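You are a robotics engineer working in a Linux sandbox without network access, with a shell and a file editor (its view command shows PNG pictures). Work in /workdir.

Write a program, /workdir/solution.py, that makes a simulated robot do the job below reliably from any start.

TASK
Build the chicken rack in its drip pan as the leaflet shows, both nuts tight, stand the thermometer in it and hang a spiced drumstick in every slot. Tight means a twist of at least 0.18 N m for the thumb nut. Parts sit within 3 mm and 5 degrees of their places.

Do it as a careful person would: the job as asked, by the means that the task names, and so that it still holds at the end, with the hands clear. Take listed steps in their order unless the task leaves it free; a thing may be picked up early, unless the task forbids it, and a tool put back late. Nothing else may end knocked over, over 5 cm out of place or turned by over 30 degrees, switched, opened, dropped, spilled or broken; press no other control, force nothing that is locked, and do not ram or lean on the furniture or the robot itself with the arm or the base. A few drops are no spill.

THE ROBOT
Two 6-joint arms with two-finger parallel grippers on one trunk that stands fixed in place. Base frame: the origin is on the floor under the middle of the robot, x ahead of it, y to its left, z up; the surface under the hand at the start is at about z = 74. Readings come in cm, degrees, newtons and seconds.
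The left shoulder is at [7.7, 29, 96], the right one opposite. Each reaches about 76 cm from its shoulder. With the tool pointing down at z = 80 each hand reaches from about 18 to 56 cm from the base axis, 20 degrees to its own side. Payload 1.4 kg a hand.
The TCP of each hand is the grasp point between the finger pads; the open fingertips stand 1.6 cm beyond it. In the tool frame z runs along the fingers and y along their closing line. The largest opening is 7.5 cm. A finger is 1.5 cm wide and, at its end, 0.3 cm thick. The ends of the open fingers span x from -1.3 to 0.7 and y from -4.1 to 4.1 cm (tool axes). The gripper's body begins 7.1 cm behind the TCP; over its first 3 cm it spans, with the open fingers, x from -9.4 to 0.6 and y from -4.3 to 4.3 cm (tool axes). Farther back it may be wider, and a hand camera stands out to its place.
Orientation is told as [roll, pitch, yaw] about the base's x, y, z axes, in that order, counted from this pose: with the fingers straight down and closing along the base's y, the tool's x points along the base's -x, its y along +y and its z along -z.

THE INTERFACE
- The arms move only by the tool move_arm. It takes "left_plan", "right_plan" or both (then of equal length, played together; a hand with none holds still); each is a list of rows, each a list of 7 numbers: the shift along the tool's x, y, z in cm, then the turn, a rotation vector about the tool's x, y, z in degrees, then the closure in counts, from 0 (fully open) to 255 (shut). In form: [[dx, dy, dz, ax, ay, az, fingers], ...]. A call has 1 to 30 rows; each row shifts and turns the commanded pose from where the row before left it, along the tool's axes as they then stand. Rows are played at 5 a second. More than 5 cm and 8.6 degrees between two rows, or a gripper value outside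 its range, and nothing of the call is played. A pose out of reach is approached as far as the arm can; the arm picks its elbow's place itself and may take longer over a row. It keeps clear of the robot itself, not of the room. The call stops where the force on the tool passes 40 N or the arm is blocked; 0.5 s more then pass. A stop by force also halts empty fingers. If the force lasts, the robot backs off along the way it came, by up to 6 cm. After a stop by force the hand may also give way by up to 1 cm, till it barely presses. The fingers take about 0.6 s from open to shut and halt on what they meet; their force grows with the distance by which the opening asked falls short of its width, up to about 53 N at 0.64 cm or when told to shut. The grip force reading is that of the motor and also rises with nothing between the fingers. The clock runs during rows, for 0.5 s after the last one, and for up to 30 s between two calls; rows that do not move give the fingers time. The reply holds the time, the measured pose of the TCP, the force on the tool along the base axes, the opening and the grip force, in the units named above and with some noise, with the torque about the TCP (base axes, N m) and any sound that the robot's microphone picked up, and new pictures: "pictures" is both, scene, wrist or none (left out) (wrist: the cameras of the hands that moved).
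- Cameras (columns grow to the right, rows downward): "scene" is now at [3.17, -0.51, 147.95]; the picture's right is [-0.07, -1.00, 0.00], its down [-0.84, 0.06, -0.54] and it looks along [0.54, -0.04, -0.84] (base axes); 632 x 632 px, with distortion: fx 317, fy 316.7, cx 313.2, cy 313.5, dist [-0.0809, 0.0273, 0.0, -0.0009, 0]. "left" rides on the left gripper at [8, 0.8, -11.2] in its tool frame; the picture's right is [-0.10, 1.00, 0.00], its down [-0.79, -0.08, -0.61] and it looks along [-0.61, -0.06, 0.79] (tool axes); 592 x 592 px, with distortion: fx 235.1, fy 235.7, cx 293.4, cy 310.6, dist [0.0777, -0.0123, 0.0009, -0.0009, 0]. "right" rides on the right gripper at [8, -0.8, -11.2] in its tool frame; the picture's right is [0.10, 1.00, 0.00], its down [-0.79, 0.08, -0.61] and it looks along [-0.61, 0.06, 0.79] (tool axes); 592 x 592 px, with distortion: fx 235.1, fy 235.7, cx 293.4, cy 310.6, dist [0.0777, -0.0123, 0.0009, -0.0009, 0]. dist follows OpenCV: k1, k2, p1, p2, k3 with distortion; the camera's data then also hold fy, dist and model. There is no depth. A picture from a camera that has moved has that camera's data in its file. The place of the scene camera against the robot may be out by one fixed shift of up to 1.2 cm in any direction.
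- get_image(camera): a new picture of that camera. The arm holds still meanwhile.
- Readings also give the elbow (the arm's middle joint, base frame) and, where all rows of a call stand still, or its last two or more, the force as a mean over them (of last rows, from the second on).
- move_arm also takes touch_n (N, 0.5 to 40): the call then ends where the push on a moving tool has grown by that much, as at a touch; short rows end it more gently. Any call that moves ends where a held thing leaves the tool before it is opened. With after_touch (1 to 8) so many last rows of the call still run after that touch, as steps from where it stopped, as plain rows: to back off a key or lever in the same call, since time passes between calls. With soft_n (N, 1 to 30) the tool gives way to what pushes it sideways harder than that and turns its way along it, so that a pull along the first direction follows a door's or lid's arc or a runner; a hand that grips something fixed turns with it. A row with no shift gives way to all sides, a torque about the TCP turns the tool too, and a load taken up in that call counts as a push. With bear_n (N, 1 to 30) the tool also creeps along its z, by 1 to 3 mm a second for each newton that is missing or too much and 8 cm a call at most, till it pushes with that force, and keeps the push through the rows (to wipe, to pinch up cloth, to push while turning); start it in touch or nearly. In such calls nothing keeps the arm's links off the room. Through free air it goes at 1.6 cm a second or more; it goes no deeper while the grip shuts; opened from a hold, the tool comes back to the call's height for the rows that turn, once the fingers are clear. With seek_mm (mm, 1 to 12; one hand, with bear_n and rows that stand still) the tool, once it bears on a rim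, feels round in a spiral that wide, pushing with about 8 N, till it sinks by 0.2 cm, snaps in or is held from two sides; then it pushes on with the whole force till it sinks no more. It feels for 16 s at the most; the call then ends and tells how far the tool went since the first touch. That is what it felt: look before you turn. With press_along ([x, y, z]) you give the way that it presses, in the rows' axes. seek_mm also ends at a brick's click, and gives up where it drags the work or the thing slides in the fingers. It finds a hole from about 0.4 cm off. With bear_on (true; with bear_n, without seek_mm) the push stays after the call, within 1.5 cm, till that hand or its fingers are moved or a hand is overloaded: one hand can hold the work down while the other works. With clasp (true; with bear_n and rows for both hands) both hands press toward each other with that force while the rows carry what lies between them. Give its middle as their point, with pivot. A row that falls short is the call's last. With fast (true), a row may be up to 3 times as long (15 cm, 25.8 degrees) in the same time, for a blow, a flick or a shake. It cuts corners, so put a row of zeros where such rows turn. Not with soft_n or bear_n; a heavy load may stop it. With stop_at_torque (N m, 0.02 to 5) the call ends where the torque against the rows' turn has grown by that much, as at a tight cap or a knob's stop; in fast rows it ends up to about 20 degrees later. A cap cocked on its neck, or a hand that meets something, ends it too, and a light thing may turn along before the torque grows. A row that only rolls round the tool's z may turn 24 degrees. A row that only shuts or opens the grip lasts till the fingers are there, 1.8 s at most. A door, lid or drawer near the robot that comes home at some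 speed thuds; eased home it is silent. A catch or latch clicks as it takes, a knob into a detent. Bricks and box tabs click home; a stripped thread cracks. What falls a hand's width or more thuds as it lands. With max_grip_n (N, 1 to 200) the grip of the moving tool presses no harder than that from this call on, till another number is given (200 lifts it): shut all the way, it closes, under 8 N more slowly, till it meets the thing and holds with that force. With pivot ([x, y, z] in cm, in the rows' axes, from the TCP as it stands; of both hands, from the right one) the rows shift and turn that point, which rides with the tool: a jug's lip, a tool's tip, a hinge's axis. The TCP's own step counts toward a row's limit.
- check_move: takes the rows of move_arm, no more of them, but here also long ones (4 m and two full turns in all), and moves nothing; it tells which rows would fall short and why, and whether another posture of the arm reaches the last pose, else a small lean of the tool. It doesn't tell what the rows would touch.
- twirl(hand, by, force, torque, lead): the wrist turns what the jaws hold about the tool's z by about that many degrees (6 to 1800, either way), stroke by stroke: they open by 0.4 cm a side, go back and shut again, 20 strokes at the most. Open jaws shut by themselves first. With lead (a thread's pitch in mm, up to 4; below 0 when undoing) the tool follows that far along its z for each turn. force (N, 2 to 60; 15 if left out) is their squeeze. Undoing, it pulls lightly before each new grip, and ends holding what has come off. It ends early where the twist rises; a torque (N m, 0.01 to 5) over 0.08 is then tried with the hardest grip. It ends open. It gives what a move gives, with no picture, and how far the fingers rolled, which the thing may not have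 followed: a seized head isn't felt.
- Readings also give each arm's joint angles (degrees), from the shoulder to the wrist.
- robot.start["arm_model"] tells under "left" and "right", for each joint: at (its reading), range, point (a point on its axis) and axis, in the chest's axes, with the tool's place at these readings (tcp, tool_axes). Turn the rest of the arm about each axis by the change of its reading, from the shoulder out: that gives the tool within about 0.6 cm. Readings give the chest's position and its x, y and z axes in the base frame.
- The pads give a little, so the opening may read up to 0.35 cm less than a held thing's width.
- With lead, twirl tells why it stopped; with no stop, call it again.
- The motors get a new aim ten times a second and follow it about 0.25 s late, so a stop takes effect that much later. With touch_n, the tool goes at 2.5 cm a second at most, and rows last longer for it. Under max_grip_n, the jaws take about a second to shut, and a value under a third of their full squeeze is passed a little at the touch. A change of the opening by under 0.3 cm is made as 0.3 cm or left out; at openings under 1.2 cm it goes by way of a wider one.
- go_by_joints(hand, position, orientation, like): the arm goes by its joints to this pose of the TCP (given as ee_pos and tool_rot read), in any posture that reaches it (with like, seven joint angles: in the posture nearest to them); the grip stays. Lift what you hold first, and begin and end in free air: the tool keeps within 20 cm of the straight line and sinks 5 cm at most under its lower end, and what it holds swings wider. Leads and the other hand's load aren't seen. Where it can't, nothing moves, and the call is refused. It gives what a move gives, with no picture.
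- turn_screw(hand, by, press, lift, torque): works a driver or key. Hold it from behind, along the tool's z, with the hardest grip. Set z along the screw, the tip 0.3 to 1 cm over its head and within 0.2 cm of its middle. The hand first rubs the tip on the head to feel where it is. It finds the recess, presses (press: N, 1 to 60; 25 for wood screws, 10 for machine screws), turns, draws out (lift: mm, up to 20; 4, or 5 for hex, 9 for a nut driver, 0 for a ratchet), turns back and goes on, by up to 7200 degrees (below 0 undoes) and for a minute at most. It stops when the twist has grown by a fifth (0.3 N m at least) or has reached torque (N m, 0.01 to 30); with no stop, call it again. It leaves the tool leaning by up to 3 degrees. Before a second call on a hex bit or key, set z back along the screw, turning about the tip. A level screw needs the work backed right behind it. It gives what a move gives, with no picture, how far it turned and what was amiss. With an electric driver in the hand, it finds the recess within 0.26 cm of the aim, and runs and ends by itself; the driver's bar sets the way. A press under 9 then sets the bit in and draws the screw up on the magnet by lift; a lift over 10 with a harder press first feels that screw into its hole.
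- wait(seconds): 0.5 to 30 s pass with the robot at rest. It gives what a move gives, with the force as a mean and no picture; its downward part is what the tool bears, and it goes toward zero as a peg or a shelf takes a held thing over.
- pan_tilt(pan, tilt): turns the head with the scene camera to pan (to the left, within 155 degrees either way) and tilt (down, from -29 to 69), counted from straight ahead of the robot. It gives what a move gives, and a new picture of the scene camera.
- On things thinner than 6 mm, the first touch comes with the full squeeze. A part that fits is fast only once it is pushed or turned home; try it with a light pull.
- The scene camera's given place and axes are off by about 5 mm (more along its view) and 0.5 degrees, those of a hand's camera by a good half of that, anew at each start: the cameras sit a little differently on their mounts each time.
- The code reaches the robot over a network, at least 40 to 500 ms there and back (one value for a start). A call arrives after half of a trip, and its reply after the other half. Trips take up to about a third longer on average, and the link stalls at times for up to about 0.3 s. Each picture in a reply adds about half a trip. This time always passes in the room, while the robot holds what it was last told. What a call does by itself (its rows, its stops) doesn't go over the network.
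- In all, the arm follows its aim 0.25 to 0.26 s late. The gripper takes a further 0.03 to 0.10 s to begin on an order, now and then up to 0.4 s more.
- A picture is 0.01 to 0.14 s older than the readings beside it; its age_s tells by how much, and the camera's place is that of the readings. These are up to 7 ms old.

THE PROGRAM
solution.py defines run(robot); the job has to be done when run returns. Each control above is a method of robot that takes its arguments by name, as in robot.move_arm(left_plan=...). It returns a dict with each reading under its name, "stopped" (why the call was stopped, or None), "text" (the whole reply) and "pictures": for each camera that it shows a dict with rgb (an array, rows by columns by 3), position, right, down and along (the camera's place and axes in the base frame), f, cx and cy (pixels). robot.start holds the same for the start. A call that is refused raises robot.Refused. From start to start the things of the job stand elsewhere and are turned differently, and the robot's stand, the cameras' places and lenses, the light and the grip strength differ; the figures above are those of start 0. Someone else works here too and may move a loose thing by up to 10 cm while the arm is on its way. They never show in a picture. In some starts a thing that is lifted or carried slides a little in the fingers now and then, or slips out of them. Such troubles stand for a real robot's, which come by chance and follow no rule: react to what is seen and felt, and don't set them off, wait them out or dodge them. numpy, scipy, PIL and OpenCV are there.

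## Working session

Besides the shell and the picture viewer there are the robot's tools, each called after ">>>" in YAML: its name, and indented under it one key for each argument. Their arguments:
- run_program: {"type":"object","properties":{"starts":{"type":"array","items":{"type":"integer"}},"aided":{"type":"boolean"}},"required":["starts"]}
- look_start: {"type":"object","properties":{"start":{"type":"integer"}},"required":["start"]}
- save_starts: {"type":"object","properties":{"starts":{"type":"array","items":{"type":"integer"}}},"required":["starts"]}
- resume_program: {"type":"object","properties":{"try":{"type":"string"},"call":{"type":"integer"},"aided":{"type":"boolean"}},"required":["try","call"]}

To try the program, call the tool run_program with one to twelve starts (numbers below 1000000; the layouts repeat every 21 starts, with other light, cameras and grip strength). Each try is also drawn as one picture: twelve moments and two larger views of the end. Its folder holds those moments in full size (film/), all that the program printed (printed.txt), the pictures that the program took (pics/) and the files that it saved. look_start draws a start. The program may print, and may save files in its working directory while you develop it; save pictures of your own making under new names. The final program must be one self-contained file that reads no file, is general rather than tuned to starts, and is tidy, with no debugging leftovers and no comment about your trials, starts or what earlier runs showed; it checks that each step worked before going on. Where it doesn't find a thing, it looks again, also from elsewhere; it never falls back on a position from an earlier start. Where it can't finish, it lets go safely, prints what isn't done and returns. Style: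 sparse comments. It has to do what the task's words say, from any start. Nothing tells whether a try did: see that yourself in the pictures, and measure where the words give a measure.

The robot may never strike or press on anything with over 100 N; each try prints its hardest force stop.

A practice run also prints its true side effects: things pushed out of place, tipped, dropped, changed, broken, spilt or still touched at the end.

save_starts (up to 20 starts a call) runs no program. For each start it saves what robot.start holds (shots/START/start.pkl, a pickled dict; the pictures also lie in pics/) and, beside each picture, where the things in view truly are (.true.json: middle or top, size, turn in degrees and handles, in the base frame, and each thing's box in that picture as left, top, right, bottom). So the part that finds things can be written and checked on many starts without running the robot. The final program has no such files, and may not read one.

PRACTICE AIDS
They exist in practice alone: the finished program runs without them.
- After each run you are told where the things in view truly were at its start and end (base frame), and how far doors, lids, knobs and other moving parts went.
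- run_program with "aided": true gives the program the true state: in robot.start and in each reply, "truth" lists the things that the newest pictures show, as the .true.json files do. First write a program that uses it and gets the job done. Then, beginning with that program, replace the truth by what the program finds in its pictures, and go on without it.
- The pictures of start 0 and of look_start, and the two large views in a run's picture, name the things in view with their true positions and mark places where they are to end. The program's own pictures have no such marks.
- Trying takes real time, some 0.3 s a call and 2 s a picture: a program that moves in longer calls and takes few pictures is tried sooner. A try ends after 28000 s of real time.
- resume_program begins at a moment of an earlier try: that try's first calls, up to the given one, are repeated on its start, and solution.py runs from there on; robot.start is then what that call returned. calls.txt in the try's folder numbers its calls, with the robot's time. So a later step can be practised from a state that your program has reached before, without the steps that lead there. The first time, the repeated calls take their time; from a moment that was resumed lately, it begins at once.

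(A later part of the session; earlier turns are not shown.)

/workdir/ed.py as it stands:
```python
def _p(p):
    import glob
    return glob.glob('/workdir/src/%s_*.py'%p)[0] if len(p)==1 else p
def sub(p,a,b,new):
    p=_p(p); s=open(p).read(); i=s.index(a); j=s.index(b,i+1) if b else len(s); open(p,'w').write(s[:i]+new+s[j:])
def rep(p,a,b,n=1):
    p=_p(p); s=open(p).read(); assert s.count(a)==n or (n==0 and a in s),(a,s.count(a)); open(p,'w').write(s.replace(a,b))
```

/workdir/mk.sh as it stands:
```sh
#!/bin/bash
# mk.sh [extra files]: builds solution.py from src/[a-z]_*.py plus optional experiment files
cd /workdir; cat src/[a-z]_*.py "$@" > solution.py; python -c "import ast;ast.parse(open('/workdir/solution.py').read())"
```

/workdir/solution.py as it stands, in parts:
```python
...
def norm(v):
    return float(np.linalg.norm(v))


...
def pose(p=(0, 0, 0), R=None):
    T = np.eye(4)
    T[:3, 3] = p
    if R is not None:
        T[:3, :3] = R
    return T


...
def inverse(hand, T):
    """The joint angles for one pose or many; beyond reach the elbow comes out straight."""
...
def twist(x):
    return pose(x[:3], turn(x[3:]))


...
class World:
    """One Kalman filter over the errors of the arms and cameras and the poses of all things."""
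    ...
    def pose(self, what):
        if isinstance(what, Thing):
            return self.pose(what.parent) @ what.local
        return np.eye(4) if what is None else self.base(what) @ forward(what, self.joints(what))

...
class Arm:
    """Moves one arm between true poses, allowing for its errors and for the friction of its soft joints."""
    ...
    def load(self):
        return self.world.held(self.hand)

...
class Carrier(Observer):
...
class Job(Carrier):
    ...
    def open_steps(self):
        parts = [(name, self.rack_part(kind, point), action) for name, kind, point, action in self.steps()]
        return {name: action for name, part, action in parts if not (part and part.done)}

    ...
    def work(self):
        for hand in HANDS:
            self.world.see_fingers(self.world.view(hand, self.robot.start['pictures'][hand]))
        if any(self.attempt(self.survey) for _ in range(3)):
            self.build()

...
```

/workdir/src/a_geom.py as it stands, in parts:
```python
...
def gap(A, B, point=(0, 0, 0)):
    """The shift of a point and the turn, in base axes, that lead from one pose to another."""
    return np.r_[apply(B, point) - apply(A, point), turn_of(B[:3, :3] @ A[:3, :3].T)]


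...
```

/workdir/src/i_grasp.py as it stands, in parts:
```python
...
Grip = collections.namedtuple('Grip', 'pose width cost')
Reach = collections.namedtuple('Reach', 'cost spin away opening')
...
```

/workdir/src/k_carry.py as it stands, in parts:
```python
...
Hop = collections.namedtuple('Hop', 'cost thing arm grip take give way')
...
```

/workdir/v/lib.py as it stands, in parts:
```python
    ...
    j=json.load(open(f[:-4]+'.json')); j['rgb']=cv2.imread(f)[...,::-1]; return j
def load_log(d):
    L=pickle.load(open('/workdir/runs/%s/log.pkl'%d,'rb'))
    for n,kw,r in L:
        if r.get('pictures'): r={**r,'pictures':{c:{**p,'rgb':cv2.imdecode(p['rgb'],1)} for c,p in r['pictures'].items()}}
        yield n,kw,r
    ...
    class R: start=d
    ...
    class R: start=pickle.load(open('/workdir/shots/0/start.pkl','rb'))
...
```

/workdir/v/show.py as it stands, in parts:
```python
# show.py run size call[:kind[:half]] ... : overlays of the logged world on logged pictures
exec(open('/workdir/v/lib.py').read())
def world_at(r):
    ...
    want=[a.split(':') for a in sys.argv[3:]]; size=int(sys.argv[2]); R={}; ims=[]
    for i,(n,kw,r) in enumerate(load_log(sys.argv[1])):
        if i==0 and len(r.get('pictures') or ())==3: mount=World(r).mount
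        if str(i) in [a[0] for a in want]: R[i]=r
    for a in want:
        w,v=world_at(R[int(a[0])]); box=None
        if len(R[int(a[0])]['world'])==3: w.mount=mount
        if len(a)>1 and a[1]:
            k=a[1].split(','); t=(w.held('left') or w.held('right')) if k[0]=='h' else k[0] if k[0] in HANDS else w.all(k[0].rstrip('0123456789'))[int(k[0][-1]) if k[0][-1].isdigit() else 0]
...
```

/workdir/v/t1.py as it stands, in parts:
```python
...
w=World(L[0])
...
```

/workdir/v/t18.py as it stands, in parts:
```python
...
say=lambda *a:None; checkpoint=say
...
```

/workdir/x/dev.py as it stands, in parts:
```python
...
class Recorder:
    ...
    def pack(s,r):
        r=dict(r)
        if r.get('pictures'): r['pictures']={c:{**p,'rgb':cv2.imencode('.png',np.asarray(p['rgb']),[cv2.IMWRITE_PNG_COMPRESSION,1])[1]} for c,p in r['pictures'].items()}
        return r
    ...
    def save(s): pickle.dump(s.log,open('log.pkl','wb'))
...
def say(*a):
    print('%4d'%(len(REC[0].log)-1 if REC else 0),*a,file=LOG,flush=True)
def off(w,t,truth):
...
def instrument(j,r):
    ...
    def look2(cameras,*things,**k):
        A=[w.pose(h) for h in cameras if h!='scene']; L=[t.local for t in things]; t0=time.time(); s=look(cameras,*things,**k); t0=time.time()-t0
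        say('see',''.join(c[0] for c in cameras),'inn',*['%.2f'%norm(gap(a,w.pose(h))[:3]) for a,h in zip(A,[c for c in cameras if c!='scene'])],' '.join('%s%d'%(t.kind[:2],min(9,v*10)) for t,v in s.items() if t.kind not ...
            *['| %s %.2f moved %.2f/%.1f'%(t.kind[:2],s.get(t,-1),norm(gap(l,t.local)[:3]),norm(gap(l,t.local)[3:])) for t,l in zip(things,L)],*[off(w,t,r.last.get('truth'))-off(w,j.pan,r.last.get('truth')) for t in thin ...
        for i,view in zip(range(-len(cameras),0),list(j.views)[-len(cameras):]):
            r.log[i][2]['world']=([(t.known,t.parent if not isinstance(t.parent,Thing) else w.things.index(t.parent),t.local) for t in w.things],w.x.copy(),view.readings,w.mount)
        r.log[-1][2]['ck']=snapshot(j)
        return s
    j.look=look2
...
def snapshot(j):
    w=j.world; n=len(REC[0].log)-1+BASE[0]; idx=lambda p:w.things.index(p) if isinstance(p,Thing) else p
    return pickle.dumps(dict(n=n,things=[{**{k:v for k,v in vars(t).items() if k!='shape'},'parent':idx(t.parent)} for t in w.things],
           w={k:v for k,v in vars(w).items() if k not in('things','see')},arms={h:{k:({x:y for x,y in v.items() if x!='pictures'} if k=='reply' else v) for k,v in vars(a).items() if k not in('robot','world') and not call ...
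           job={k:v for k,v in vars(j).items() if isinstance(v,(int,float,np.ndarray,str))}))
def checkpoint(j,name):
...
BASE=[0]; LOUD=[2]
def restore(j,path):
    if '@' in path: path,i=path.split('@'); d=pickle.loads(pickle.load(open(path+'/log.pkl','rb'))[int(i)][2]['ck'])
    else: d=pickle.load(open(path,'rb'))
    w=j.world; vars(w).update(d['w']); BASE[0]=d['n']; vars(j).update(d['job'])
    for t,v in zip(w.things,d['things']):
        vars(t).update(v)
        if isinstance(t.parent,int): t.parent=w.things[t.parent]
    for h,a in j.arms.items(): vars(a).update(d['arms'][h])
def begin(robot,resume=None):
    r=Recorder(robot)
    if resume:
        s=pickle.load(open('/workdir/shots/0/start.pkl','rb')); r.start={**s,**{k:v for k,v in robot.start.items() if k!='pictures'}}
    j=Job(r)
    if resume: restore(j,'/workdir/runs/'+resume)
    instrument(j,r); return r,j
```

```bash
cd /workdir
cat > x/full.py <<'E'

def run(robot):
    r, j = begin(robot); t0=time.time()
    try: j.work()
    except Exception: say(traceback.format_exc()); print(traceback.format_exc()[-100:])
    say('END',list(j.open_steps()),'sim',j.arms['right'].reply['time'],'wall',time.time()-t0); print('open:',len(j.open_steps()))
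    r.save()
E
cat > v/fake.py <<'E'
# kinematic stand-in for the robot, to catch coding errors
import sys,pickle,importlib.util,numpy as np,time,glob
from scipy.spatial.transform import Rotation as Rot
import os; os.makedirs('/tmp/fake',exist_ok=True); os.chdir('/tmp/fake')
sp=importlib.util.spec_from_file_location('s','/workdir/solution.py'); S=importlib.util.module_from_spec(sp); sys.modules['s']=S; sp.loader.exec_module(S)
class Fake:
    class Refused(Exception): pass
    def __init__(s,start):
        s.start=start; s.r=dict(start); w=S.World(start); s.T=dict(w.told); s.C=dict(w.told); s.mount=w.mount; s.n=0; s.rows=0; s.k=0; s.r['time']=0
    def move_arm(s,**kw):
        s.n+=1; stop=None
        for h in S.HANDS:
            for row in kw.get(h+'_plan',[]):
                assert max(S.norm(row[:3])/5,S.norm(row[3:6])/8.6)<=(3 if kw.get('fast') else 1); s.rows+=1
                s.C[h]=s.C[h]@S.twist(np.array(row[:6])); s.T[h]=s.C[h]; s.r[h+'_width']=7.5*(1-row[6]/255) if row[6]<255 else S.HOP.grip.width if hasattr(S,'HOP') else 2.7
            T=s.T[h]; s.r[h+'_ee_pos']=T[:3,3]; s.r[h+'_tool_rot']=Rot.from_matrix(T[:3,:3]@S.DOWN).as_euler('xyz',degrees=True); s.r[h+'_joint angles']=np.insert(S.inverse(h,T),2,0)
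        if 'stop_at_torque' in kw: s.k+=1; stop='torque' if s.k%8 in (6,7,0) else None
        if np.random.rand()<BAD: stop='random stop'
        s.r['time']=round(s.n*.8+s.rows*.2)
        return {**s.r,'pictures':{},'stopped':stop,'text':'time'}
    def pan_tilt(s,**k): return s.get_image('scene')
    def get_image(s,camera):
        p=dict(s.start['pictures'][camera])
        if camera!='scene': C=s.T[camera]@s.mount[camera]; p.update(position=C[:3,3],right=C[:3,0],down=C[:3,1],along=C[:3,2])
        return {'pictures':{camera:p}}
if __name__=='__main__':
    BAD=float(sys.argv[2]) if len(sys.argv)>2 else 0
    f=Fake(pickle.load(open('/workdir/shots/%s/start.pkl'%sys.argv[1],'rb'))); t=time.time()
    S.World.match=S.World.see=lambda w,v,*a,**k:{t:1. for t in w.things}
    take=S.Carrier.take; fo=S.Arm.follow; S.force_torque=lambda *a:np.zeros(6)
    def fo2(a,*x,**k): a.drag[:]=0; fo(a,*x,**k)
    S.Arm.follow=fo2
    def take2(s,hop,*a,**k): S.HOP=hop; return take(s,hop,*a,**k)
    S.Carrier.take=take2
    D=pickle.load(open(sorted(glob.glob(f'/workdir/runs/026_start{sys.argv[1]}/ck*.pkl'))[0],'rb'))['things']
    S.find=lambda w,V,thing,*a,**k:[(1,w.pose(thing))] if a[2:] else [(1,d['local']) for d in D if d['kind']==thing.kind]
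    S.run(f); print(f.n,f.rows,time.time()-t)
E
./mk.sh x/dev.py x/full.py; cat v/py; v/py v/fake.py 1; grep -vE " see | settle|  (over|dip|down|seen|left|in|hung|stir) |jaws|find" /tmp/fake/dbg.txt | cut -c1-200 | tail -70
```

```text
#!/bin/bash
ulimit -v 2500000; export OMP_NUM_THREADS=1 OPENBLAS_NUM_THREADS=1 OPENCV_FOR_THREADS_NUM=1; exec timeout ${T:-400} python -u "$@"
open: 0
623 5061 47.959348917007446
 381   stroke 50 sum 412 3 h 0.52 [-0.   -0.   -0.   -0.01  0.01] [-0.9 -0.4  0. ] [-0.01, 0.02, 0.01] 2.85
 384 TROUBLE the nut is not tight ['fit_nut2180', 'tighten2244']
 384 STEP the far nut 690 604
 384 TURN right 408 356 40.00000000013661
 393   stroke 52 sum 52 0 h 0.50 [-0.   -0.   -0.   -0.01  0.01] [-0.9 -0.4  0. ] [-0.01, 0.02, 0.01] 2.85
 397   stroke 52 sum 104 0 h 0.49 [-0.   -0.   -0.   -0.01  0.01] [-0.9 -0.4  0. ] [-0.01, 0.02, 0.01] 2.85
 401   stroke 52 sum 156 0 h 0.48 [-0.   -0.   -0.   -0.01  0.01] [-0.9 -0.4  0. ] [-0.01, 0.02, 0.01] 2.85
 405   stroke 52 sum 208 0 h 0.47 [-0.   -0.   -0.   -0.01  0.01] [-0.9 -0.4  0. ] [-0.01, 0.02, 0.01] 2.85
 410   stroke 52 sum 260 0 h 0.46 [-0.   -0.   -0.   -0.01  0.01] [-0.9 -0.4  0. ] [-0.01, 0.02, 0.01] 2.85
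 414 TEXT torque []
 414   stroke 52 sum 312 1 h 0.45 [-0.   -0.   -0.   -0.01  0.01] [-0.9 -0.4  0. ] [-0.01, 0.02, 0.01] 2.85
 419 TEXT torque []
 419   stroke 50 sum 362 2 h 0.44 [-0.   -0.   -0.   -0.01  0.01] [-0.9 -0.4  0. ] [-0.01, 0.02, 0.01] 2.85
 424 TEXT torque []
 424   stroke 50 sum 412 3 h 0.42 [-0.   -0.   -0.   -0.01  0.01] [-0.9 -0.4  0. ] [-0.01, 0.02, 0.01] 2.85
 427 TROUBLE the nut is not tight ['fit_nut2180', 'tighten2244']
 427 STEP the far nut 766 604
 427 TURN right 408 356 40.00000000013661
 436   stroke 52 sum 52 0 h 0.41 [-0.   -0.   -0.   -0.01  0.01] [-0.9 -0.4  0. ] [-0.01, 0.02, 0.01] 2.85
 440   stroke 52 sum 104 0 h 0.40 [-0.   -0.   -0.   -0.01  0.01] [-0.9 -0.4  0. ] [-0.01, 0.02, 0.01] 2.85
 444   stroke 52 sum 156 0 h 0.39 [-0.   -0.   -0.   -0.01  0.01] [-0.9 -0.4  0. ] [-0.01, 0.02, 0.01] 2.85
 448   stroke 52 sum 208 0 h 0.38 [-0.   -0.   -0.   -0.01  0.01] [-0.9 -0.4  0. ] [-0.01, 0.02, 0.01] 2.85
 453   stroke 52 sum 260 0 h 0.37 [-0.   -0.   -0.   -0.01  0.01] [-0.9 -0.4  0. ] [-0.01, 0.02, 0.01] 2.85
 457 TEXT torque []
 457   stroke 52 sum 312 1 h 0.36 [-0.   -0.   -0.   -0.01  0.01] [-0.9 -0.4  0. ] [-0.01, 0.02, 0.01] 2.85
 462 TEXT torque []
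 462   stroke 50 sum 362 2 h 0.34 [-0.   -0.   -0.   -0.01  0.01] [-0.9 -0.4  0. ] [-0.01, 0.02, 0.01] 2.85
 467 TEXT torque []
 467   stroke 50 sum 412 3 h 0.33 [-0.   -0.   -0.   -0.01  0.01] [-0.9 -0.4  0. ] [-0.01, 0.02, 0.01] 2.85
 470 TROUBLE the nut is not tight ['fit_nut2180', 'tighten2244']
 470 STEP the far nut 843 604
 470 TURN right 408 356 40.00000000013661
 479   stroke 52 sum 52 0 h 0.32 [-0.   -0.   -0.   -0.01  0.01] [-0.9 -0.4  0. ] [-0.01, 0.02, 0.01] 2.85
 483   stroke 52 sum 104 0 h 0.31 [-0.   -0.   -0.   -0.01  0.01] [-0.9 -0.4  0. ] [-0.01, 0.02, 0.01] 2.85
 487   stroke 52 sum 156 0 h 0.30 [-0.   -0.   -0.   -0.01  0.01] [-0.9 -0.4  0. ] [-0.01, 0.02, 0.01] 2.85
 491   stroke 52 sum 208 0 h 0.29 [-0.   -0.   -0.   -0.01  0.01] [-0.9 -0.4  0. ] [-0.01, 0.02, 0.01] 2.85
 496   stroke 52 sum 260 0 h 0.28 [-0.   -0.   -0.   -0.01  0.01] [-0.9 -0.4  0. ] [-0.01, 0.02, 0.01] 2.85
 500 TEXT torque []
 500   stroke 52 sum 312 1 h 0.26 [-0.   -0.   -0.   -0.01  0.01] [-0.9 -0.4  0. ] [-0.01, 0.02, 0.01] 2.85
 505 TEXT torque []
 505   stroke 50 sum 362 2 h 0.25 [-0.   -0.   -0.   -0.01  0.01] [-0.9 -0.4  0. ] [-0.01, 0.02, 0.01] 2.85
 510 TEXT torque []
 510   stroke 50 sum 412 3 h 0.24 [-0.   -0.   -0.   -0.01  0.01] [-0.9 -0.4  0. ] [-0.01, 0.02, 0.01] 2.85
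 513 STEP the thermometer 922 604
 513 DETOUR thermometer 6s right w 3.6 5.2 at [ 54. -50.  76.] q [-22.  50.  85.  15.  93.   5.] to [ 48. -47.  76.] q [-17.  51.  81.  46. 120.  86.] cost 0.7 0.7 3.6
 536 PLAN thermometer 2s right w 3.6 5.2 at [ 48. -48.  77.] q [-37.  68.  56.  66.  66.  65.] to [48. -6. 92.] q [ 28.  15. 125. -24.  82.  -4.] cost 0.7 0.9 1.6
 569 STEP drumstick 1 1017 999
 569 PLAN drumstick 1s right w 2.25 3.9 at [ 51. -30.  77.] q [-11.  57.  72.  54.  75.  74.] to [57. -9. 91.] q [ 17.  33. 119. -51.  71.  -3.] cost 1.0 1.2 2.2
 595 STEP drumstick 2 1067 1025
 595 PLAN drumstick 1s right w 2.25 3.9 at [ 44. -31.  77.] q [-14.  45.  98.  43.  75.  72.] to [53. -9. 91.] q [ 14.  28. 127. -53.  57.  -7.] cost 1.0 1.2 2.2
 618 STEP drumstick 3 1106 1025
 618 PLAN drumstick 1s right w 2.25 3.9 at [ 37. -32.  77.] q [-26.  50. 104.  49.  56.  53.] to [49. -9. 91.] q [ 13.  31.  91.  33.  38. -59.] cost 1.1 1.1 2.3
 642 STEP drumstick 4 1147 1025
 642 DETOUR drumstick 2s right w 2.25 3.9 at [ 58. -30.  77.] q [  5.  70.  43.  67.  90. -89.] to [ 45. -28.  77.] q [  9.  40. 100.  39.  90. -79.] cost 1.2 0.8 4.7
 661 PLAN drumstick 1s right w 2.25 3.9 at [ 44. -28.  77.] q [-16.  49.  97.  42.  59.  73.] to [44. -9. 91.] q [ 14.  14. 123.  -5.  40. -35.] cost 1.1 1.2 2.2
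 685 STEP drumstick 5 1216 1025
 685 DETOUR drumstick 1s right w 1.25 2.9 at [ 64. -28.  77.] q [  2.  60.  66.  30.  74. -89.] to [ 51. -21.  77.] q [11. 47. 86. 31. 92.  7.] cost 2.1 0.8 7.4
 704 PLAN drumstick 1s right w 2.25 3.9 at [ 48. -21.  77.] q [ 14.  33. 133. -33.  98.   7.] to [40. -9. 91.] q [  9.  26. 109.  41.  42.  95.] cost 1.2 1.3 2.5
 726 STEP drumstick 6 1282 1025
 726 PLAN drumstick 2s left w 2.25 3.9 at [37. 19. 77.] q [  4.  30. 126.  23.  74.  96.] to [58. -2. 91.] q [ 20.  48.  89. -30.  39. -13.] cost 1.0 1.2 2.2
 749 STEP drumstick 7 1287 1322
 749 PLAN drumstick 1s left w 2.25 3.9 at [51. 20. 77.] q [ 2. 52. 83. 44. 74. 94.] to [53. -2. 91.] q [ 21.  40. 103. -38.  41. -12.] cost 1.0 1.2 2.2
 772 STEP drumstick 8 1287 1361
 772 PLAN drumstick 1s left w 2.25 3.9 at [58. 20. 77.] q [-3. 73. 48. 59. 58. 90.] to [49. -2. 91.] q [ 24.  35.  93.   7.  39. -37.] cost 1.1 1.2 2.3
 794 STEP drumstick 9 1287 1400
 794 PLAN drumstick 1s left w 2.25 3.9 at [44. 19. 77.] q [ -0.  42. 107.  30.  66.  92.] to [44. -1. 91.] q [ 28.  23. 122. -31.  48. -17.] cost 1.1 1.2 2.2
 816 STEP drumstick 10 1287 1438
 816 DETOUR drumstick 2s left w 1.25 2.9 at [65. 19. 77.] q [  2.  76.  38.  47.  44. -79.] to [54. 16. 77.] q [ 17.  41. 113. -22.  94.   3.] cost 2.0 0.9 7.2
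 838 PLAN drumstick 1s left w 2.25 3.9 at [52. 16. 77.] q [ 17.  39. 119. -26.  94.   3.] to [40. -2. 91.] q [24. 38. 89. 46. 42. 99.] cost 1.1 1.3 2.4
 861 END [] sim 1287 wall 47.541242599487305
```

```bash
cd /workdir; ls runs/026_start0/pics runs/025_start3/pics | head -50 | tr '\n' ' '; head -c 600 runs/026_start0/calls.txt; grep -n get_image runs/025_start3/calls.txt | tail -3; v/py v/fake.py 6 0.02; grep -E "TROUBLE|Trace|Error|END|line" /tmp/fake/dbg.txt | grep -v "not tight" | cut -c1-200 | tail -30
```

```text
runs/025_start3/pics: 515_left.json 515_left.png 524_right.json 524_right.png 526_right.json 526_right.png 528_right.json 528_right.png 531_right.json 531_right.png 536_right.json 536_right.png 539_right.json 539_right.png 541_right.json 541_right.png 543_right.json 543_right.png 548_right.json 548_right.png 553_right.json 553_right.png 555_right.json 555_right.png 559_right.json 559_right.png 562_right.json 562_right.png 565_right.json 565_right.png 567_right.json 567_right.png 570_right.json 570_right.png 572_right.json 572_right.png 577_right.json 577_right.png 581_left.json 581_left.png 584_left.json 584_left.png 586_left.json 586_left.png 589_left.json 589_left.png 593_left.json 593_left.png 595_left.json 1 3.0 s move_arm
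2 8.6 s move_arm
3 11.0 s move_arm
4 16.4 s move_arm
5 17.7 s pan_tilt
6 30.7 s move_arm
7 31.0 s get_image
8 34.6 s move_arm
9 34.9 s get_image
10 39.2 s move_arm
11 39.4 s get_image
12 43.6 s move_arm
13 47.4 s move_arm
14 51.1 s move_arm
15 54.7 s move_arm
16 56.5 s move_arm
17 56.8 s get_image
18 60.7 s move_arm
19 63.5 s move_arm
20 63.8 s get_image
21 66.0 s move_arm
22 68.4 s move_arm
23 71.0 s move_arm
24 71.3 s get_image
25 74.9 s move_arm
26 75.2 s get_image
569:569 1037.5 s get_image
571:571 1040.1 s get_image
572:572 1040.6 s get_image
open: 13
273 2392 17.062559604644775
  35 TROUBLE random stop ['fit_upright2117', 'bring1948', 'travel1441', 'follow1432', 'play1394']
  72 TROUBLE random stop ['fit_upright2120', 'seat2045', 'glide1452', 'follow1432', 'play1394']
 126 TROUBLE random stop ['fit_brace2141', 'seat2055', 'glide1452', 'follow1432', 'play1394']
 156 TROUBLE random stop ['fit_brace2143', 'leave2070', 'let_go1896', 'press1498', 'follow1432', 'play1394']
 179 TROUBLE random stop ['fit_brace2141', 'seat2045', 'glide1452', 'follow1432', 'play1394']
 262 TROUBLE random stop ['fit_nut2171', 'bring1940', 'take1877', 'glide1452', 'follow1432', 'play1394']
 380 TROUBLE random stop ['fit_nut2180', 'tighten2217', 'swing2203', 'follow1432', 'play1394']
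 402 TROUBLE random stop ['fit_nut2180', 'tighten2217', 'swing2203', 'follow1432', 'play1394']
 406 END ['the near nut', 'the far nut', 'the thermometer', 'drumstick 1', 'drumstick 2', 'drumstick 3', 'drumstick 4', 'drumstick 5', 'drumstick 6', 'drumstick 7', 'drumstick 8', 'drumstick 9', 'drum
```

```bash
cd /workdir; python - <<'E'
from ed import *
rep('x/dev.py',"{c:{**p,'rgb':cv2.imencode('.png',np.asarray(p['rgb']),[cv2.IMWRITE_PNG_COMPRESSION,1])[1]} for c,p","{c:{**p,'rgb':BASE[0]+len(getattr(s,'log')) if 'log' in vars(s) else None} for c,p")
rep('x/dev.py',"(len(REC[0].log)-1 if REC else 0)","(len(REC[0].log)-1+BASE[0] if REC else 0)")
rep('x/dev.py',"        A=[w.pose(h) for h in cameras","        pre=snapshot(j); A=[w.pose(h) for h in cameras")
rep('x/dev.py',"        r.log[-1][2]['ck']=snapshot(j)\n","        if any(s.get(t,1)<.7 or norm(gap(l,t.local)[:3])>.3 for t,l in zip(things,L)): r.log[-1][2]['pre']=pre\n")
rep('x/dev.py',"for k,v in vars(j).items() if isinstance(v,(int,float,np.ndarray,str))}))","for k,v in vars(j).items() if isinstance(v,(int,float,np.ndarray,str))},hop=j.hop and (j.hop.cost,idx(j.hop.thing),j.hop.arm.hand,tuple(j.hop.grip),tuple(j.hop.take),tuple(j.hop.give),j.hop.way)))")
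rep('x/dev.py',"    for h,a in j.arms.items(): vars(a).update(d['arms'][h])\n","    for h,a in j.arms.items(): vars(a).update(d['arms'][h])\n    h=d.get('hop'); j.hop=h and Hop(h[0],w.things[h[1]],j.arms[h[2]],Grip(*h[3]),Reach(*h[4]),Reach(*h[5]),h[6])\n")
rep('v/lib.py',"{**p,'rgb':cv2.imdecode(p['rgb'],1)}","{**p,'rgb':cv2.imdecode(p['rgb'],1) if isinstance(p['rgb'],np.ndarray) else p['rgb'] and want(p['rgb']) and cv2.imread('/workdir/runs/%s/pics/%03d_%s.png'%(d,p['rgb'],c))[...,::-1],'n':p['rgb']}")
rep('v/lib.py',"def load_log(d):","def load_log(d,want=lambda n:True):")
sub('v/show.py',"    for i,(n,kw,r) in enumerate","    for a in want:","""    for n,kw,r in load_log(sys.argv[1],lambda n:str(n) in [a[0] for a in want]):
        for p in (r.get('pictures') or {}).values(): R[p['n']]=r
""")
rep('v/show.py',"        if len(R[int(a[0])]['world'])==3: w.mount=mount\n","")
E
./mk.sh x/dev.py x/full.py; v/py v/fake.py 6 0.02; grep -E "Trace|Error|line" /tmp/fake/dbg.txt | head
```

```text
open: 13
247 2259 12.870208740234375
```

>>> run_program:
  starts: [11,12,13,14,15,16,17,19]
  aided: true

```text
start 11: the program ran to its end; ended at 821 s after 470 calls; force stops 0; side effects: cr post0 is still touched; picture: runs/027_start11/film.png
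truly, at the start (base frame, cm): drip pan middle [46.7, -2.4, 75.0], turned -91.0 degrees; rack upright middle [32.1, -36.5, 82.2], turned -68.0 degrees; rack upright middle [42.8, -38.5, 82.2], turned -83.0 degrees; cross brace middle [40.6, 44.3, 74.6], turned -93.0 degrees; slotted rail middle [43.8, 33.8, 75.0], turned -86.0 degrees; oven thermometer middle [67.5, -39.6, 75.8], turned -35.0 degrees; spiced drumstick middle [32.6, 18.1, 76.5], turned 176.0 degrees; spiced drumstick middle [39.6, 17.7, 76.5], turned 176.0 degrees; spiced drumstick middle [46.6, 17.2, 76.5], turned 176.0 degrees; spiced drumstick middle [53.6, 16.8, 76.5], turned 176.0 degrees; spiced drumstick middle [60.5, 16.4, 76.5], turned 176.0 degrees; spiced drumstick middle [32.8, -22.7, 76.5], turned 6.0 degrees; spiced drumstick middle [39.8, -22.0, 76.5], turned 6.0 degrees; spiced drumstick middle [46.7, -21.2, 76.5], turned 6.0 degrees; spiced drumstick middle [53.7, -20.4, 76.5], turned 6.0 degrees; spiced drumstick middle [60.6, -19.6, 76.5], turned 6.0 degrees
truly, at the end (base frame, cm): drip pan middle [44.3, -2.8, 75.0], turned -90.0 degrees; rack upright middle [57.8, -2.6, 82.6], turned -90.0 degrees; cross brace middle [43.0, -2.6, 75.0], turned -90.0 degrees; slotted rail middle [43.8, 33.8, 75.0], turned -86.0 degrees; oven thermometer middle [67.5, -39.6, 75.8], turned -35.0 degrees; spiced drumstick middle [32.6, 18.1, 76.5], turned 176.0 degrees; spiced drumstick middle [39.6, 17.7, 76.5], turned 176.0 degrees; spiced drumstick middle [46.6, 17.2, 76.5], turned 176.0 degrees; spiced drumstick middle [53.6, 16.8, 76.5], turned 176.0 degrees; spiced drumstick middle [60.5, 16.4, 76.5], turned 176.0 degrees; spiced drumstick middle [32.8, -22.7, 76.5], turned 6.0 degrees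; spiced drumstick middle [39.8, -22.0, 76.5], turned 6.0 degrees; spiced drumstick middle [46.7, -21.2, 76.5], turned 6.0 degrees; spiced drumstick middle [53.7, -20.4, 76.5], turned 6.0 degrees; spiced drumstick middle [60.6, -19.6, 76.5], turned 6.0 degrees; thumb nut middle [41.4, -48.1, 74.9], turned -54.0 degrees
open: 15

start 12: the program ran to its end; ended at 821 s after 384 calls; force stops 0; side effects: cr post0 is still touched; cr brace is still touched; picture: runs/027_start12/film.png
truly, at the start (base frame, cm): drip pan middle [38.7, -1.9, 75.0], turned 88.0 degrees; rack upright middle [25.0, -39.5, 82.2], turned -75.0 degrees; rack upright middle [33.5, -40.3, 82.2], turned -87.0 degrees; cross brace middle [43.5, 43.1, 74.6], turned -87.0 degrees; slotted rail middle [41.7, 33.4, 75.0], turned -97.0 degrees; oven thermometer middle [41.4, -47.4, 75.8], turned -134.0 degrees; spiced drumstick middle [28.1, 16.3, 76.5], turned -180.0 degrees; spiced drumstick middle [35.1, 16.3, 76.5], turned -180.0 degrees; spiced drumstick middle [42.1, 16.3, 76.5], turned -180.0 degrees; spiced drumstick middle [49.1, 16.3, 76.5], turned -180.0 degrees; spiced drumstick middle [56.1, 16.3, 76.5], turned -180.0 degrees; spiced drumstick middle [28.1, -22.8, 76.5], turned 3.0 degrees; spiced drumstick middle [35.1, -22.5, 76.5], turned 3.0 degrees; spiced drumstick middle [42.1, -22.2, 76.5], turned 3.0 degrees; spiced drumstick middle [49.1, -21.8, 76.5], turned 3.0 degrees; spiced drumstick middle [56.1, -21.5, 76.5], turned 3.0 degrees
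truly, at the end (base frame, cm): drip pan middle [38.3, -1.5, 75.0], turned 87.0 degrees; rack upright middle [20.2, -0.8, 81.6], turned -90.0 degrees; rack upright middle [51.7, -2.2, 82.6], turned -93.0 degrees; cross brace middle [16.8, 44.7, 107.8], turned -39.0 degrees; slotted rail middle [41.7, 33.4, 75.0], turned -97.0 degrees; oven thermometer middle [41.4, -47.4, 75.8], turned -134.0 degrees; spiced drumstick middle [28.1, 16.3, 76.5], turned -180.0 degrees; spiced drumstick middle [35.1, 16.3, 76.5], turned -180.0 degrees; spiced drumstick middle [42.1, 16.3, 76.5], turned -180.0 degrees; spiced drumstick middle [49.1, 16.3, 76.5], turned -180.0 degrees; spiced drumstick middle [56.1, 16.3, 76.5], turned -180.0 degrees; spiced drumstick middle [28.1, -22.8, 76.5], turned 3.0 degrees; spiced drumstick middle [35.1, -22.5, 76.5], turned 3.0 degrees; spiced drumstick middle [42.1, -22.2, 76.5], turned 3.0 degrees; spiced drumstick middle [49.1, -21.8, 76.5], turned 3.0 degrees; spiced drumstick middle [56.1, -21.5, 76.5], turned 3.0 degrees
open: 15

start 13: the program ran to its end; ended at 904 s after 446 calls; force stops 0; side effects: none; picture: runs/027_start13/film.png
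truly, at the start (base frame, cm): drip pan middle [48.9, -3.3, 75.0], turned -90.0 degrees; rack upright middle [33.9, -43.8, 82.2], turned -93.0 degrees; rack upright middle [39.0, -43.0, 82.2], turned -94.0 degrees; cross brace middle [44.3, 44.1, 74.6], turned -85.0 degrees; slotted rail middle [47.8, 33.7, 75.0], turned -90.0 degrees; oven thermometer middle [66.1, -52.1, 75.8], turned -152.0 degrees; spiced drumstick middle [34.7, 16.6, 76.5], turned -174.0 degrees; spiced drumstick middle [41.7, 17.4, 76.5], turned -174.0 degrees; spiced drumstick middle [48.6, 18.2, 76.5], turned -174.0 degrees; spiced drumstick middle [55.6, 19.0, 76.5], turned -174.0 degrees; spiced drumstick middle [62.5, 19.8, 76.5], turned -174.0 degrees; spiced drumstick middle [37.4, -24.7, 76.5], turned 2.0 degrees; spiced drumstick middle [44.4, -24.5, 76.5], turned 2.0 degrees; spiced drumstick middle [51.4, -24.3, 76.5], turned 2.0 degrees; spiced drumstick middle [58.4, -24.1, 76.5], turned 2.0 degrees; spiced drumstick middle [65.4, -23.8, 76.5], turned 2.0 degrees
truly, at the end (base frame, cm): drip pan middle [50.1, -5.7, 75.0], turned -103.0 degrees; rack upright middle [37.0, -2.9, 82.6], turned 77.0 degrees; rack upright middle [63.1, -8.7, 82.6], turned -103.0 degrees; cross brace middle [50.0, -5.8, 76.2], turned -103.0 degrees; slotted rail middle [50.0, -5.7, 90.2], turned -102.0 degrees; oven thermometer middle [66.1, -52.1, 75.8], turned -152.0 degrees; spiced drumstick middle [34.7, 16.6, 76.5], turned -174.0 degrees; spiced drumstick middle [41.7, 17.4, 76.5], turned -174.0 degrees; spiced drumstick middle [48.6, 18.2, 76.5], turned -174.0 degrees; spiced drumstick middle [55.6, 19.0, 76.5], turned -174.0 degrees; spiced drumstick middle [62.5, 19.8, 76.5], turned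 -174.0 degrees; spiced drumstick middle [37.4, -24.8, 76.6], turned 1.0 degrees; spiced drumstick middle [44.4, -24.6, 76.5], turned 1.0 degrees; spiced drumstick middle [51.4, -24.5, 76.6], turned 1.0 degrees; spiced drumstick middle [58.4, -24.3, 76.5], turned 1.0 degrees; spiced drumstick middle [65.4, -24.2, 76.5], turned 1.0 degrees
open: 13

start 14: the program ran to its end; ended at 335 s after 119 calls; force stops 0; side effects: none; picture: runs/027_start14/film.png
truly, at the start (base frame, cm): drip pan middle [42.6, -1.2, 75.0], turned -90.0 degrees; rack upright middle [26.2, -37.5, 82.2], turned -87.0 degrees; rack upright middle [33.8, -37.6, 82.2], turned -103.0 degrees; cross brace middle [37.4, 45.6, 74.6], turned 87.0 degrees; slotted rail middle [38.1, 34.2, 75.0], turned -103.0 degrees; oven thermometer middle [56.3, -34.0, 75.8], turned 77.0 degrees; spiced drumstick middle [26.6, 17.3, 76.5], turned 180.0 degrees; spiced drumstick middle [33.6, 17.3, 76.5], turned 180.0 degrees; spiced drumstick middle [40.6, 17.2, 76.5], turned 180.0 degrees; spiced drumstick middle [47.6, 17.2, 76.5], turned 180.0 degrees; spiced drumstick middle [54.6, 17.2, 76.5], turned 180.0 degrees; spiced drumstick middle [27.8, -23.4, 76.5], turned 5.0 degrees; spiced drumstick middle [34.7, -22.7, 76.5], turned 5.0 degrees; spiced drumstick middle [41.7, -22.1, 76.5], turned 5.0 degrees; spiced drumstick middle [48.7, -21.4, 76.5], turned 5.0 degrees; spiced drumstick middle [55.7, -20.8, 76.5], turned 5.0 degrees
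truly, at the end (base frame, cm): drip pan middle [42.6, -1.2, 75.0], turned -90.0 degrees; rack upright middle [46.2, 7.8, 80.2], turned -95.0 degrees; rack upright middle [33.8, -37.6, 82.2], turned -103.0 degrees; cross brace middle [37.4, 45.6, 74.6], turned 87.0 degrees; slotted rail middle [38.1, 34.2, 75.0], turned -103.0 degrees; oven thermometer middle [56.3, -34.0, 75.8], turned 77.0 degrees; spiced drumstick middle [26.6, 17.3, 76.5], turned 180.0 degrees; spiced drumstick middle [33.6, 17.3, 76.5], turned 180.0 degrees; spiced drumstick middle [40.6, 17.2, 76.5], turned 180.0 degrees; spiced drumstick middle [47.6, 17.2, 76.5], turned 180.0 degrees; spiced drumstick middle [54.6, 17.2, 76.5], turned 180.0 degrees; spiced drumstick middle [27.8, -23.4, 76.5], turned 5.0 degrees; spiced drumstick middle [34.7, -22.7, 76.5], turned 5.0 degrees; spiced drumstick middle [41.7, -22.1, 76.5], turned 5.0 degrees; spiced drumstick middle [48.7, -21.4, 76.5], turned 5.0 degrees; spiced drumstick middle [55.7, -20.8, 76.5], turned 5.0 degrees
open: 17

start 15: the program ran to its end; ended at 801 s after 406 calls; force stops 0; side effects: none; picture: runs/027_start15/film.png
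truly, at the start (base frame, cm): drip pan middle [45.1, -3.2, 75.0], turned -90.0 degrees; rack upright middle [32.1, -45.6, 82.2], turned -89.0 degrees; rack upright middle [39.5, -39.9, 82.2], turned -89.0 degrees; cross brace middle [43.2, 41.9, 74.6], turned -86.0 degrees; slotted rail middle [56.4, 31.0, 75.0], turned -96.0 degrees; oven thermometer middle [65.3, -33.4, 75.8], turned 122.0 degrees; spiced drumstick middle [33.2, 14.8, 76.5], turned -180.0 degrees; spiced drumstick middle [40.2, 14.8, 76.5], turned -180.0 degrees; spiced drumstick middle [47.2, 14.8, 76.5], turned -180.0 degrees; spiced drumstick middle [54.2, 14.8, 76.5], turned -180.0 degrees; spiced drumstick middle [61.2, 14.8, 76.5], turned -180.0 degrees; spiced drumstick middle [29.4, -25.4, 76.5], turned 4.0 degrees; spiced drumstick middle [36.4, -24.9, 76.5], turned 4.0 degrees; spiced drumstick middle [43.4, -24.5, 76.5], turned 4.0 degrees; spiced drumstick middle [50.3, -24.0, 76.5], turned 4.0 degrees; spiced drumstick middle [57.3, -23.5, 76.5], turned 4.0 degrees
truly, at the end (base frame, cm): drip pan middle [45.5, -3.1, 75.0], turned -92.0 degrees; rack upright middle [32.1, -2.7, 82.6], turned -92.0 degrees; rack upright middle [58.8, -3.5, 82.6], turned -92.0 degrees; cross brace middle [45.5, -3.1, 76.2], turned -92.0 degrees; slotted rail middle [45.4, -3.0, 90.2], turned -91.0 degrees; oven thermometer middle [65.3, -33.4, 75.8], turned 122.0 degrees; spiced drumstick middle [33.2, 14.8, 76.5], turned -180.0 degrees; spiced drumstick middle [40.2, 14.8, 76.5], turned -180.0 degrees; spiced drumstick middle [47.2, 14.8, 76.5], turned -180.0 degrees; spiced drumstick middle [54.2, 14.8, 76.5], turned -180.0 degrees; spiced drumstick middle [61.2, 14.8, 76.5], turned -180.0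 degrees; spiced drumstick middle [29.4, -25.4, 76.5], turned 4.0 degrees; spiced drumstick middle [36.4, -24.9, 76.5], turned 4.0 degrees; spiced drumstick middle [43.4, -24.5, 76.5], turned 4.0 degrees; spiced drumstick middle [50.3, -24.0, 76.5], turned 4.0 degrees; spiced drumstick middle [57.3, -23.5, 76.5], turned 4.0 degrees
open: 13

start 16: the program ran to its end; ended at 878 s after 460 calls; force stops 0; side effects: none; picture: runs/027_start16/film.png
truly, at the start (base frame, cm): drip pan middle [41.0, -3.7, 75.0], turned -86.0 degrees; rack upright middle [25.5, -42.8, 82.2], turned -102.0 degrees; rack upright middle [38.4, -37.4, 82.2], turned -109.0 degrees; cross brace middle [34.4, 45.0, 74.6], turned 102.0 degrees; slotted rail middle [40.0, 32.2, 75.0], turned 99.0 degrees; oven thermometer middle [63.0, -42.9, 75.8], turned 61.0 degrees; spiced drumstick middle [26.0, 14.3, 76.5], turned -180.0 degrees; spiced drumstick middle [33.0, 14.3, 76.5], turned -180.0 degrees; spiced drumstick middle [40.0, 14.3, 76.5], turned -180.0 degrees; spiced drumstick middle [47.0, 14.3, 76.5], turned -180.0 degrees; spiced drumstick middle [54.0, 14.3, 76.5], turned -180.0 degrees; spiced drumstick middle [25.7, -22.8, 76.5], turned -1.0 degrees; spiced drumstick middle [32.7, -22.9, 76.5], turned -1.0 degrees; spiced drumstick middle [39.7, -23.0, 76.5], turned -1.0 degrees; spiced drumstick middle [46.7, -23.1, 76.5], turned -1.0 degrees; spiced drumstick middle [53.7, -23.1, 76.5], turned -1.0 degrees
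truly, at the end (base frame, cm): drip pan middle [42.5, -7.0, 75.0], turned -95.0 degrees; rack upright middle [29.2, -5.9, 82.6], turned -95.0 degrees; rack upright middle [55.8, -8.0, 82.6], turned -94.0 degrees; cross brace middle [42.5, -7.0, 76.2], turned 86.0 degrees; slotted rail middle [42.5, -6.9, 90.2], turned 86.0 degrees; oven thermometer middle [63.0, -42.9, 75.8], turned 61.0 degrees; spiced drumstick middle [26.0, 14.3, 76.5], turned -180.0 degrees; spiced drumstick middle [33.0, 14.3, 76.5], turned -180.0 degrees; spiced drumstick middle [40.0, 14.3, 76.5], turned -180.0 degrees; spiced drumstick middle [47.0, 14.3, 76.5], turned -180.0 degrees; spiced drumstick middle [54.0, 14.3, 76.5], turned -180.0 degrees; spiced drumstick middle [25.7, -22.9, 76.5], turned -1.0 degrees; spiced drumstick middle [32.7, -23.0, 76.6], turned -1.0 degrees; spiced drumstick middle [39.7, -23.1, 76.6], turned -1.0 degrees; spiced drumstick middle [46.7, -23.2, 76.5], turned -1.0 degrees; spiced drumstick middle [53.7, -23.3, 76.5], turned -1.0 degrees
open: 13

start 17: the program ran to its end; ended at 1061 s after 553 calls; force stops 0; side effects: none; picture: runs/027_start17/film.png
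truly, at the start (base frame, cm): drip pan middle [52.1, -5.6, 75.0], turned -91.0 degrees; rack upright middle [36.5, -40.2, 82.2], turned -93.0 degrees; rack upright middle [49.2, -41.1, 82.2], turned -71.0 degrees; cross brace middle [44.6, 46.2, 74.6], turned 83.0 degrees; slotted rail middle [53.6, 33.3, 75.0], turned -105.0 degrees; oven thermometer middle [37.3, -50.4, 75.8], turned 178.0 degrees; spiced drumstick middle [37.3, 14.0, 76.5], turned 177.0 degrees; spiced drumstick middle [44.3, 13.7, 76.5], turned 177.0 degrees; spiced drumstick middle [51.3, 13.4, 76.5], turned 177.0 degrees; spiced drumstick middle [58.3, 13.1, 76.5], turned 177.0 degrees; spiced drumstick middle [65.3, 12.8, 76.5], turned 177.0 degrees; spiced drumstick middle [38.2, -23.6, 76.5], turned 1.0 degrees; spiced drumstick middle [45.2, -23.5, 76.5], turned 1.0 degrees; spiced drumstick middle [52.2, -23.3, 76.5], turned 1.0 degrees; spiced drumstick middle [59.2, -23.2, 76.5], turned 1.0 degrees; spiced drumstick middle [66.2, -23.0, 76.5], turned 1.0 degrees
truly, at the end (base frame, cm): drip pan middle [52.3, -5.4, 75.0], turned -92.0 degrees; rack upright middle [38.9, -4.9, 82.6], turned 87.0 degrees; rack upright middle [65.6, -6.0, 82.6], turned -92.0 degrees; cross brace middle [52.3, -5.5, 76.2], turned 88.0 degrees; slotted rail middle [52.2, -5.3, 90.2], turned -92.0 degrees; oven thermometer middle [37.3, -50.4, 75.8], turned 178.0 degrees; spiced drumstick middle [37.3, 14.0, 76.5], turned 177.0 degrees; spiced drumstick middle [44.3, 13.7, 76.5], turned 177.0 degrees; spiced drumstick middle [51.3, 13.4, 76.5], turned 177.0 degrees; spiced drumstick middle [58.3, 13.1, 76.5], turned 177.0 degrees; spiced drumstick middle [65.3, 12.8, 76.5], turned 177.0 degrees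; spiced drumstick middle [38.2, -23.6, 76.5], turned 1.0 degrees; spiced drumstick middle [45.2, -23.5, 76.5], turned 1.0 degrees; spiced drumstick middle [52.2, -23.3, 76.5], turned 1.0 degrees; spiced drumstick middle [59.2, -23.2, 76.5], turned 1.0 degrees; spiced drumstick middle [66.2, -23.0, 76.5], turned 1.0 degrees
open: 13

start 19: the program ran to its end; ended at 1115 s after 568 calls; force stops 0; side effects: cr nut1 on the floor; picture: runs/027_start19/film.png
truly, at the start (base frame, cm): drip pan middle [38.5, -2.6, 75.0], turned -83.0 degrees; rack upright middle [25.2, -41.5, 82.2], turned -89.0 degrees; rack upright middle [33.6, -45.6, 82.2], turned -88.0 degrees; cross brace middle [41.8, 44.8, 74.6], turned 69.0 degrees; slotted rail middle [41.0, 31.9, 75.0], turned -86.0 degrees; oven thermometer middle [34.6, -35.4, 75.8], turned 77.0 degrees; spiced drumstick middle [24.8, 16.7, 76.5], turned 180.0 degrees; spiced drumstick middle [31.8, 16.6, 76.5], turned 180.0 degrees; spiced drumstick middle [38.8, 16.6, 76.5], turned 180.0 degrees; spiced drumstick middle [45.8, 16.5, 76.5], turned 180.0 degrees; spiced drumstick middle [52.8, 16.5, 76.5], turned 180.0 degrees; spiced drumstick middle [27.0, -22.4, 76.5], turned 1.0 degrees; spiced drumstick middle [34.0, -22.3, 76.5], turned 1.0 degrees; spiced drumstick middle [41.0, -22.2, 76.5], turned 1.0 degrees; spiced drumstick middle [48.0, -22.2, 76.5], turned 1.0 degrees; spiced drumstick middle [55.0, -22.1, 76.5], turned 1.0 degrees
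truly, at the end (base frame, cm): drip pan middle [38.6, -2.6, 75.0], turned -83.0 degrees; rack upright middle [25.3, -4.2, 82.6], turned -84.0 degrees; rack upright middle [51.9, -1.1, 82.6], turned -83.0 degrees; cross brace middle [38.6, -2.7, 76.2], turned 97.0 degrees; slotted rail middle [38.5, -2.6, 90.2], turned -83.0 degrees; oven thermometer middle [34.6, -35.4, 75.8], turned 77.0 degrees; spiced drumstick middle [24.8, 16.7, 76.5], turned 180.0 degrees; spiced drumstick middle [31.8, 16.6, 76.5], turned 180.0 degrees; spiced drumstick middle [38.8, 16.6, 76.5], turned 180.0 degrees; spiced drumstick middle [45.8, 16.5, 76.5], turned 180.0 degrees; spiced drumstick middle [52.8, 16.5, 76.5], turned 180.0 degrees; spiced drumstick middle [27.0, -22.4, 76.5], turned 1.0 degrees; spiced drumstick middle [34.0, -22.3, 76.5], turned 1.0 degrees; spiced drumstick middle [41.0, -22.2, 76.5], turned 1.0 degrees; spiced drumstick middle [48.0, -22.2, 76.5], turned 1.0 degrees; spiced drumstick middle [55.0, -22.1, 76.5], turned 1.0 degrees
open: 13
```

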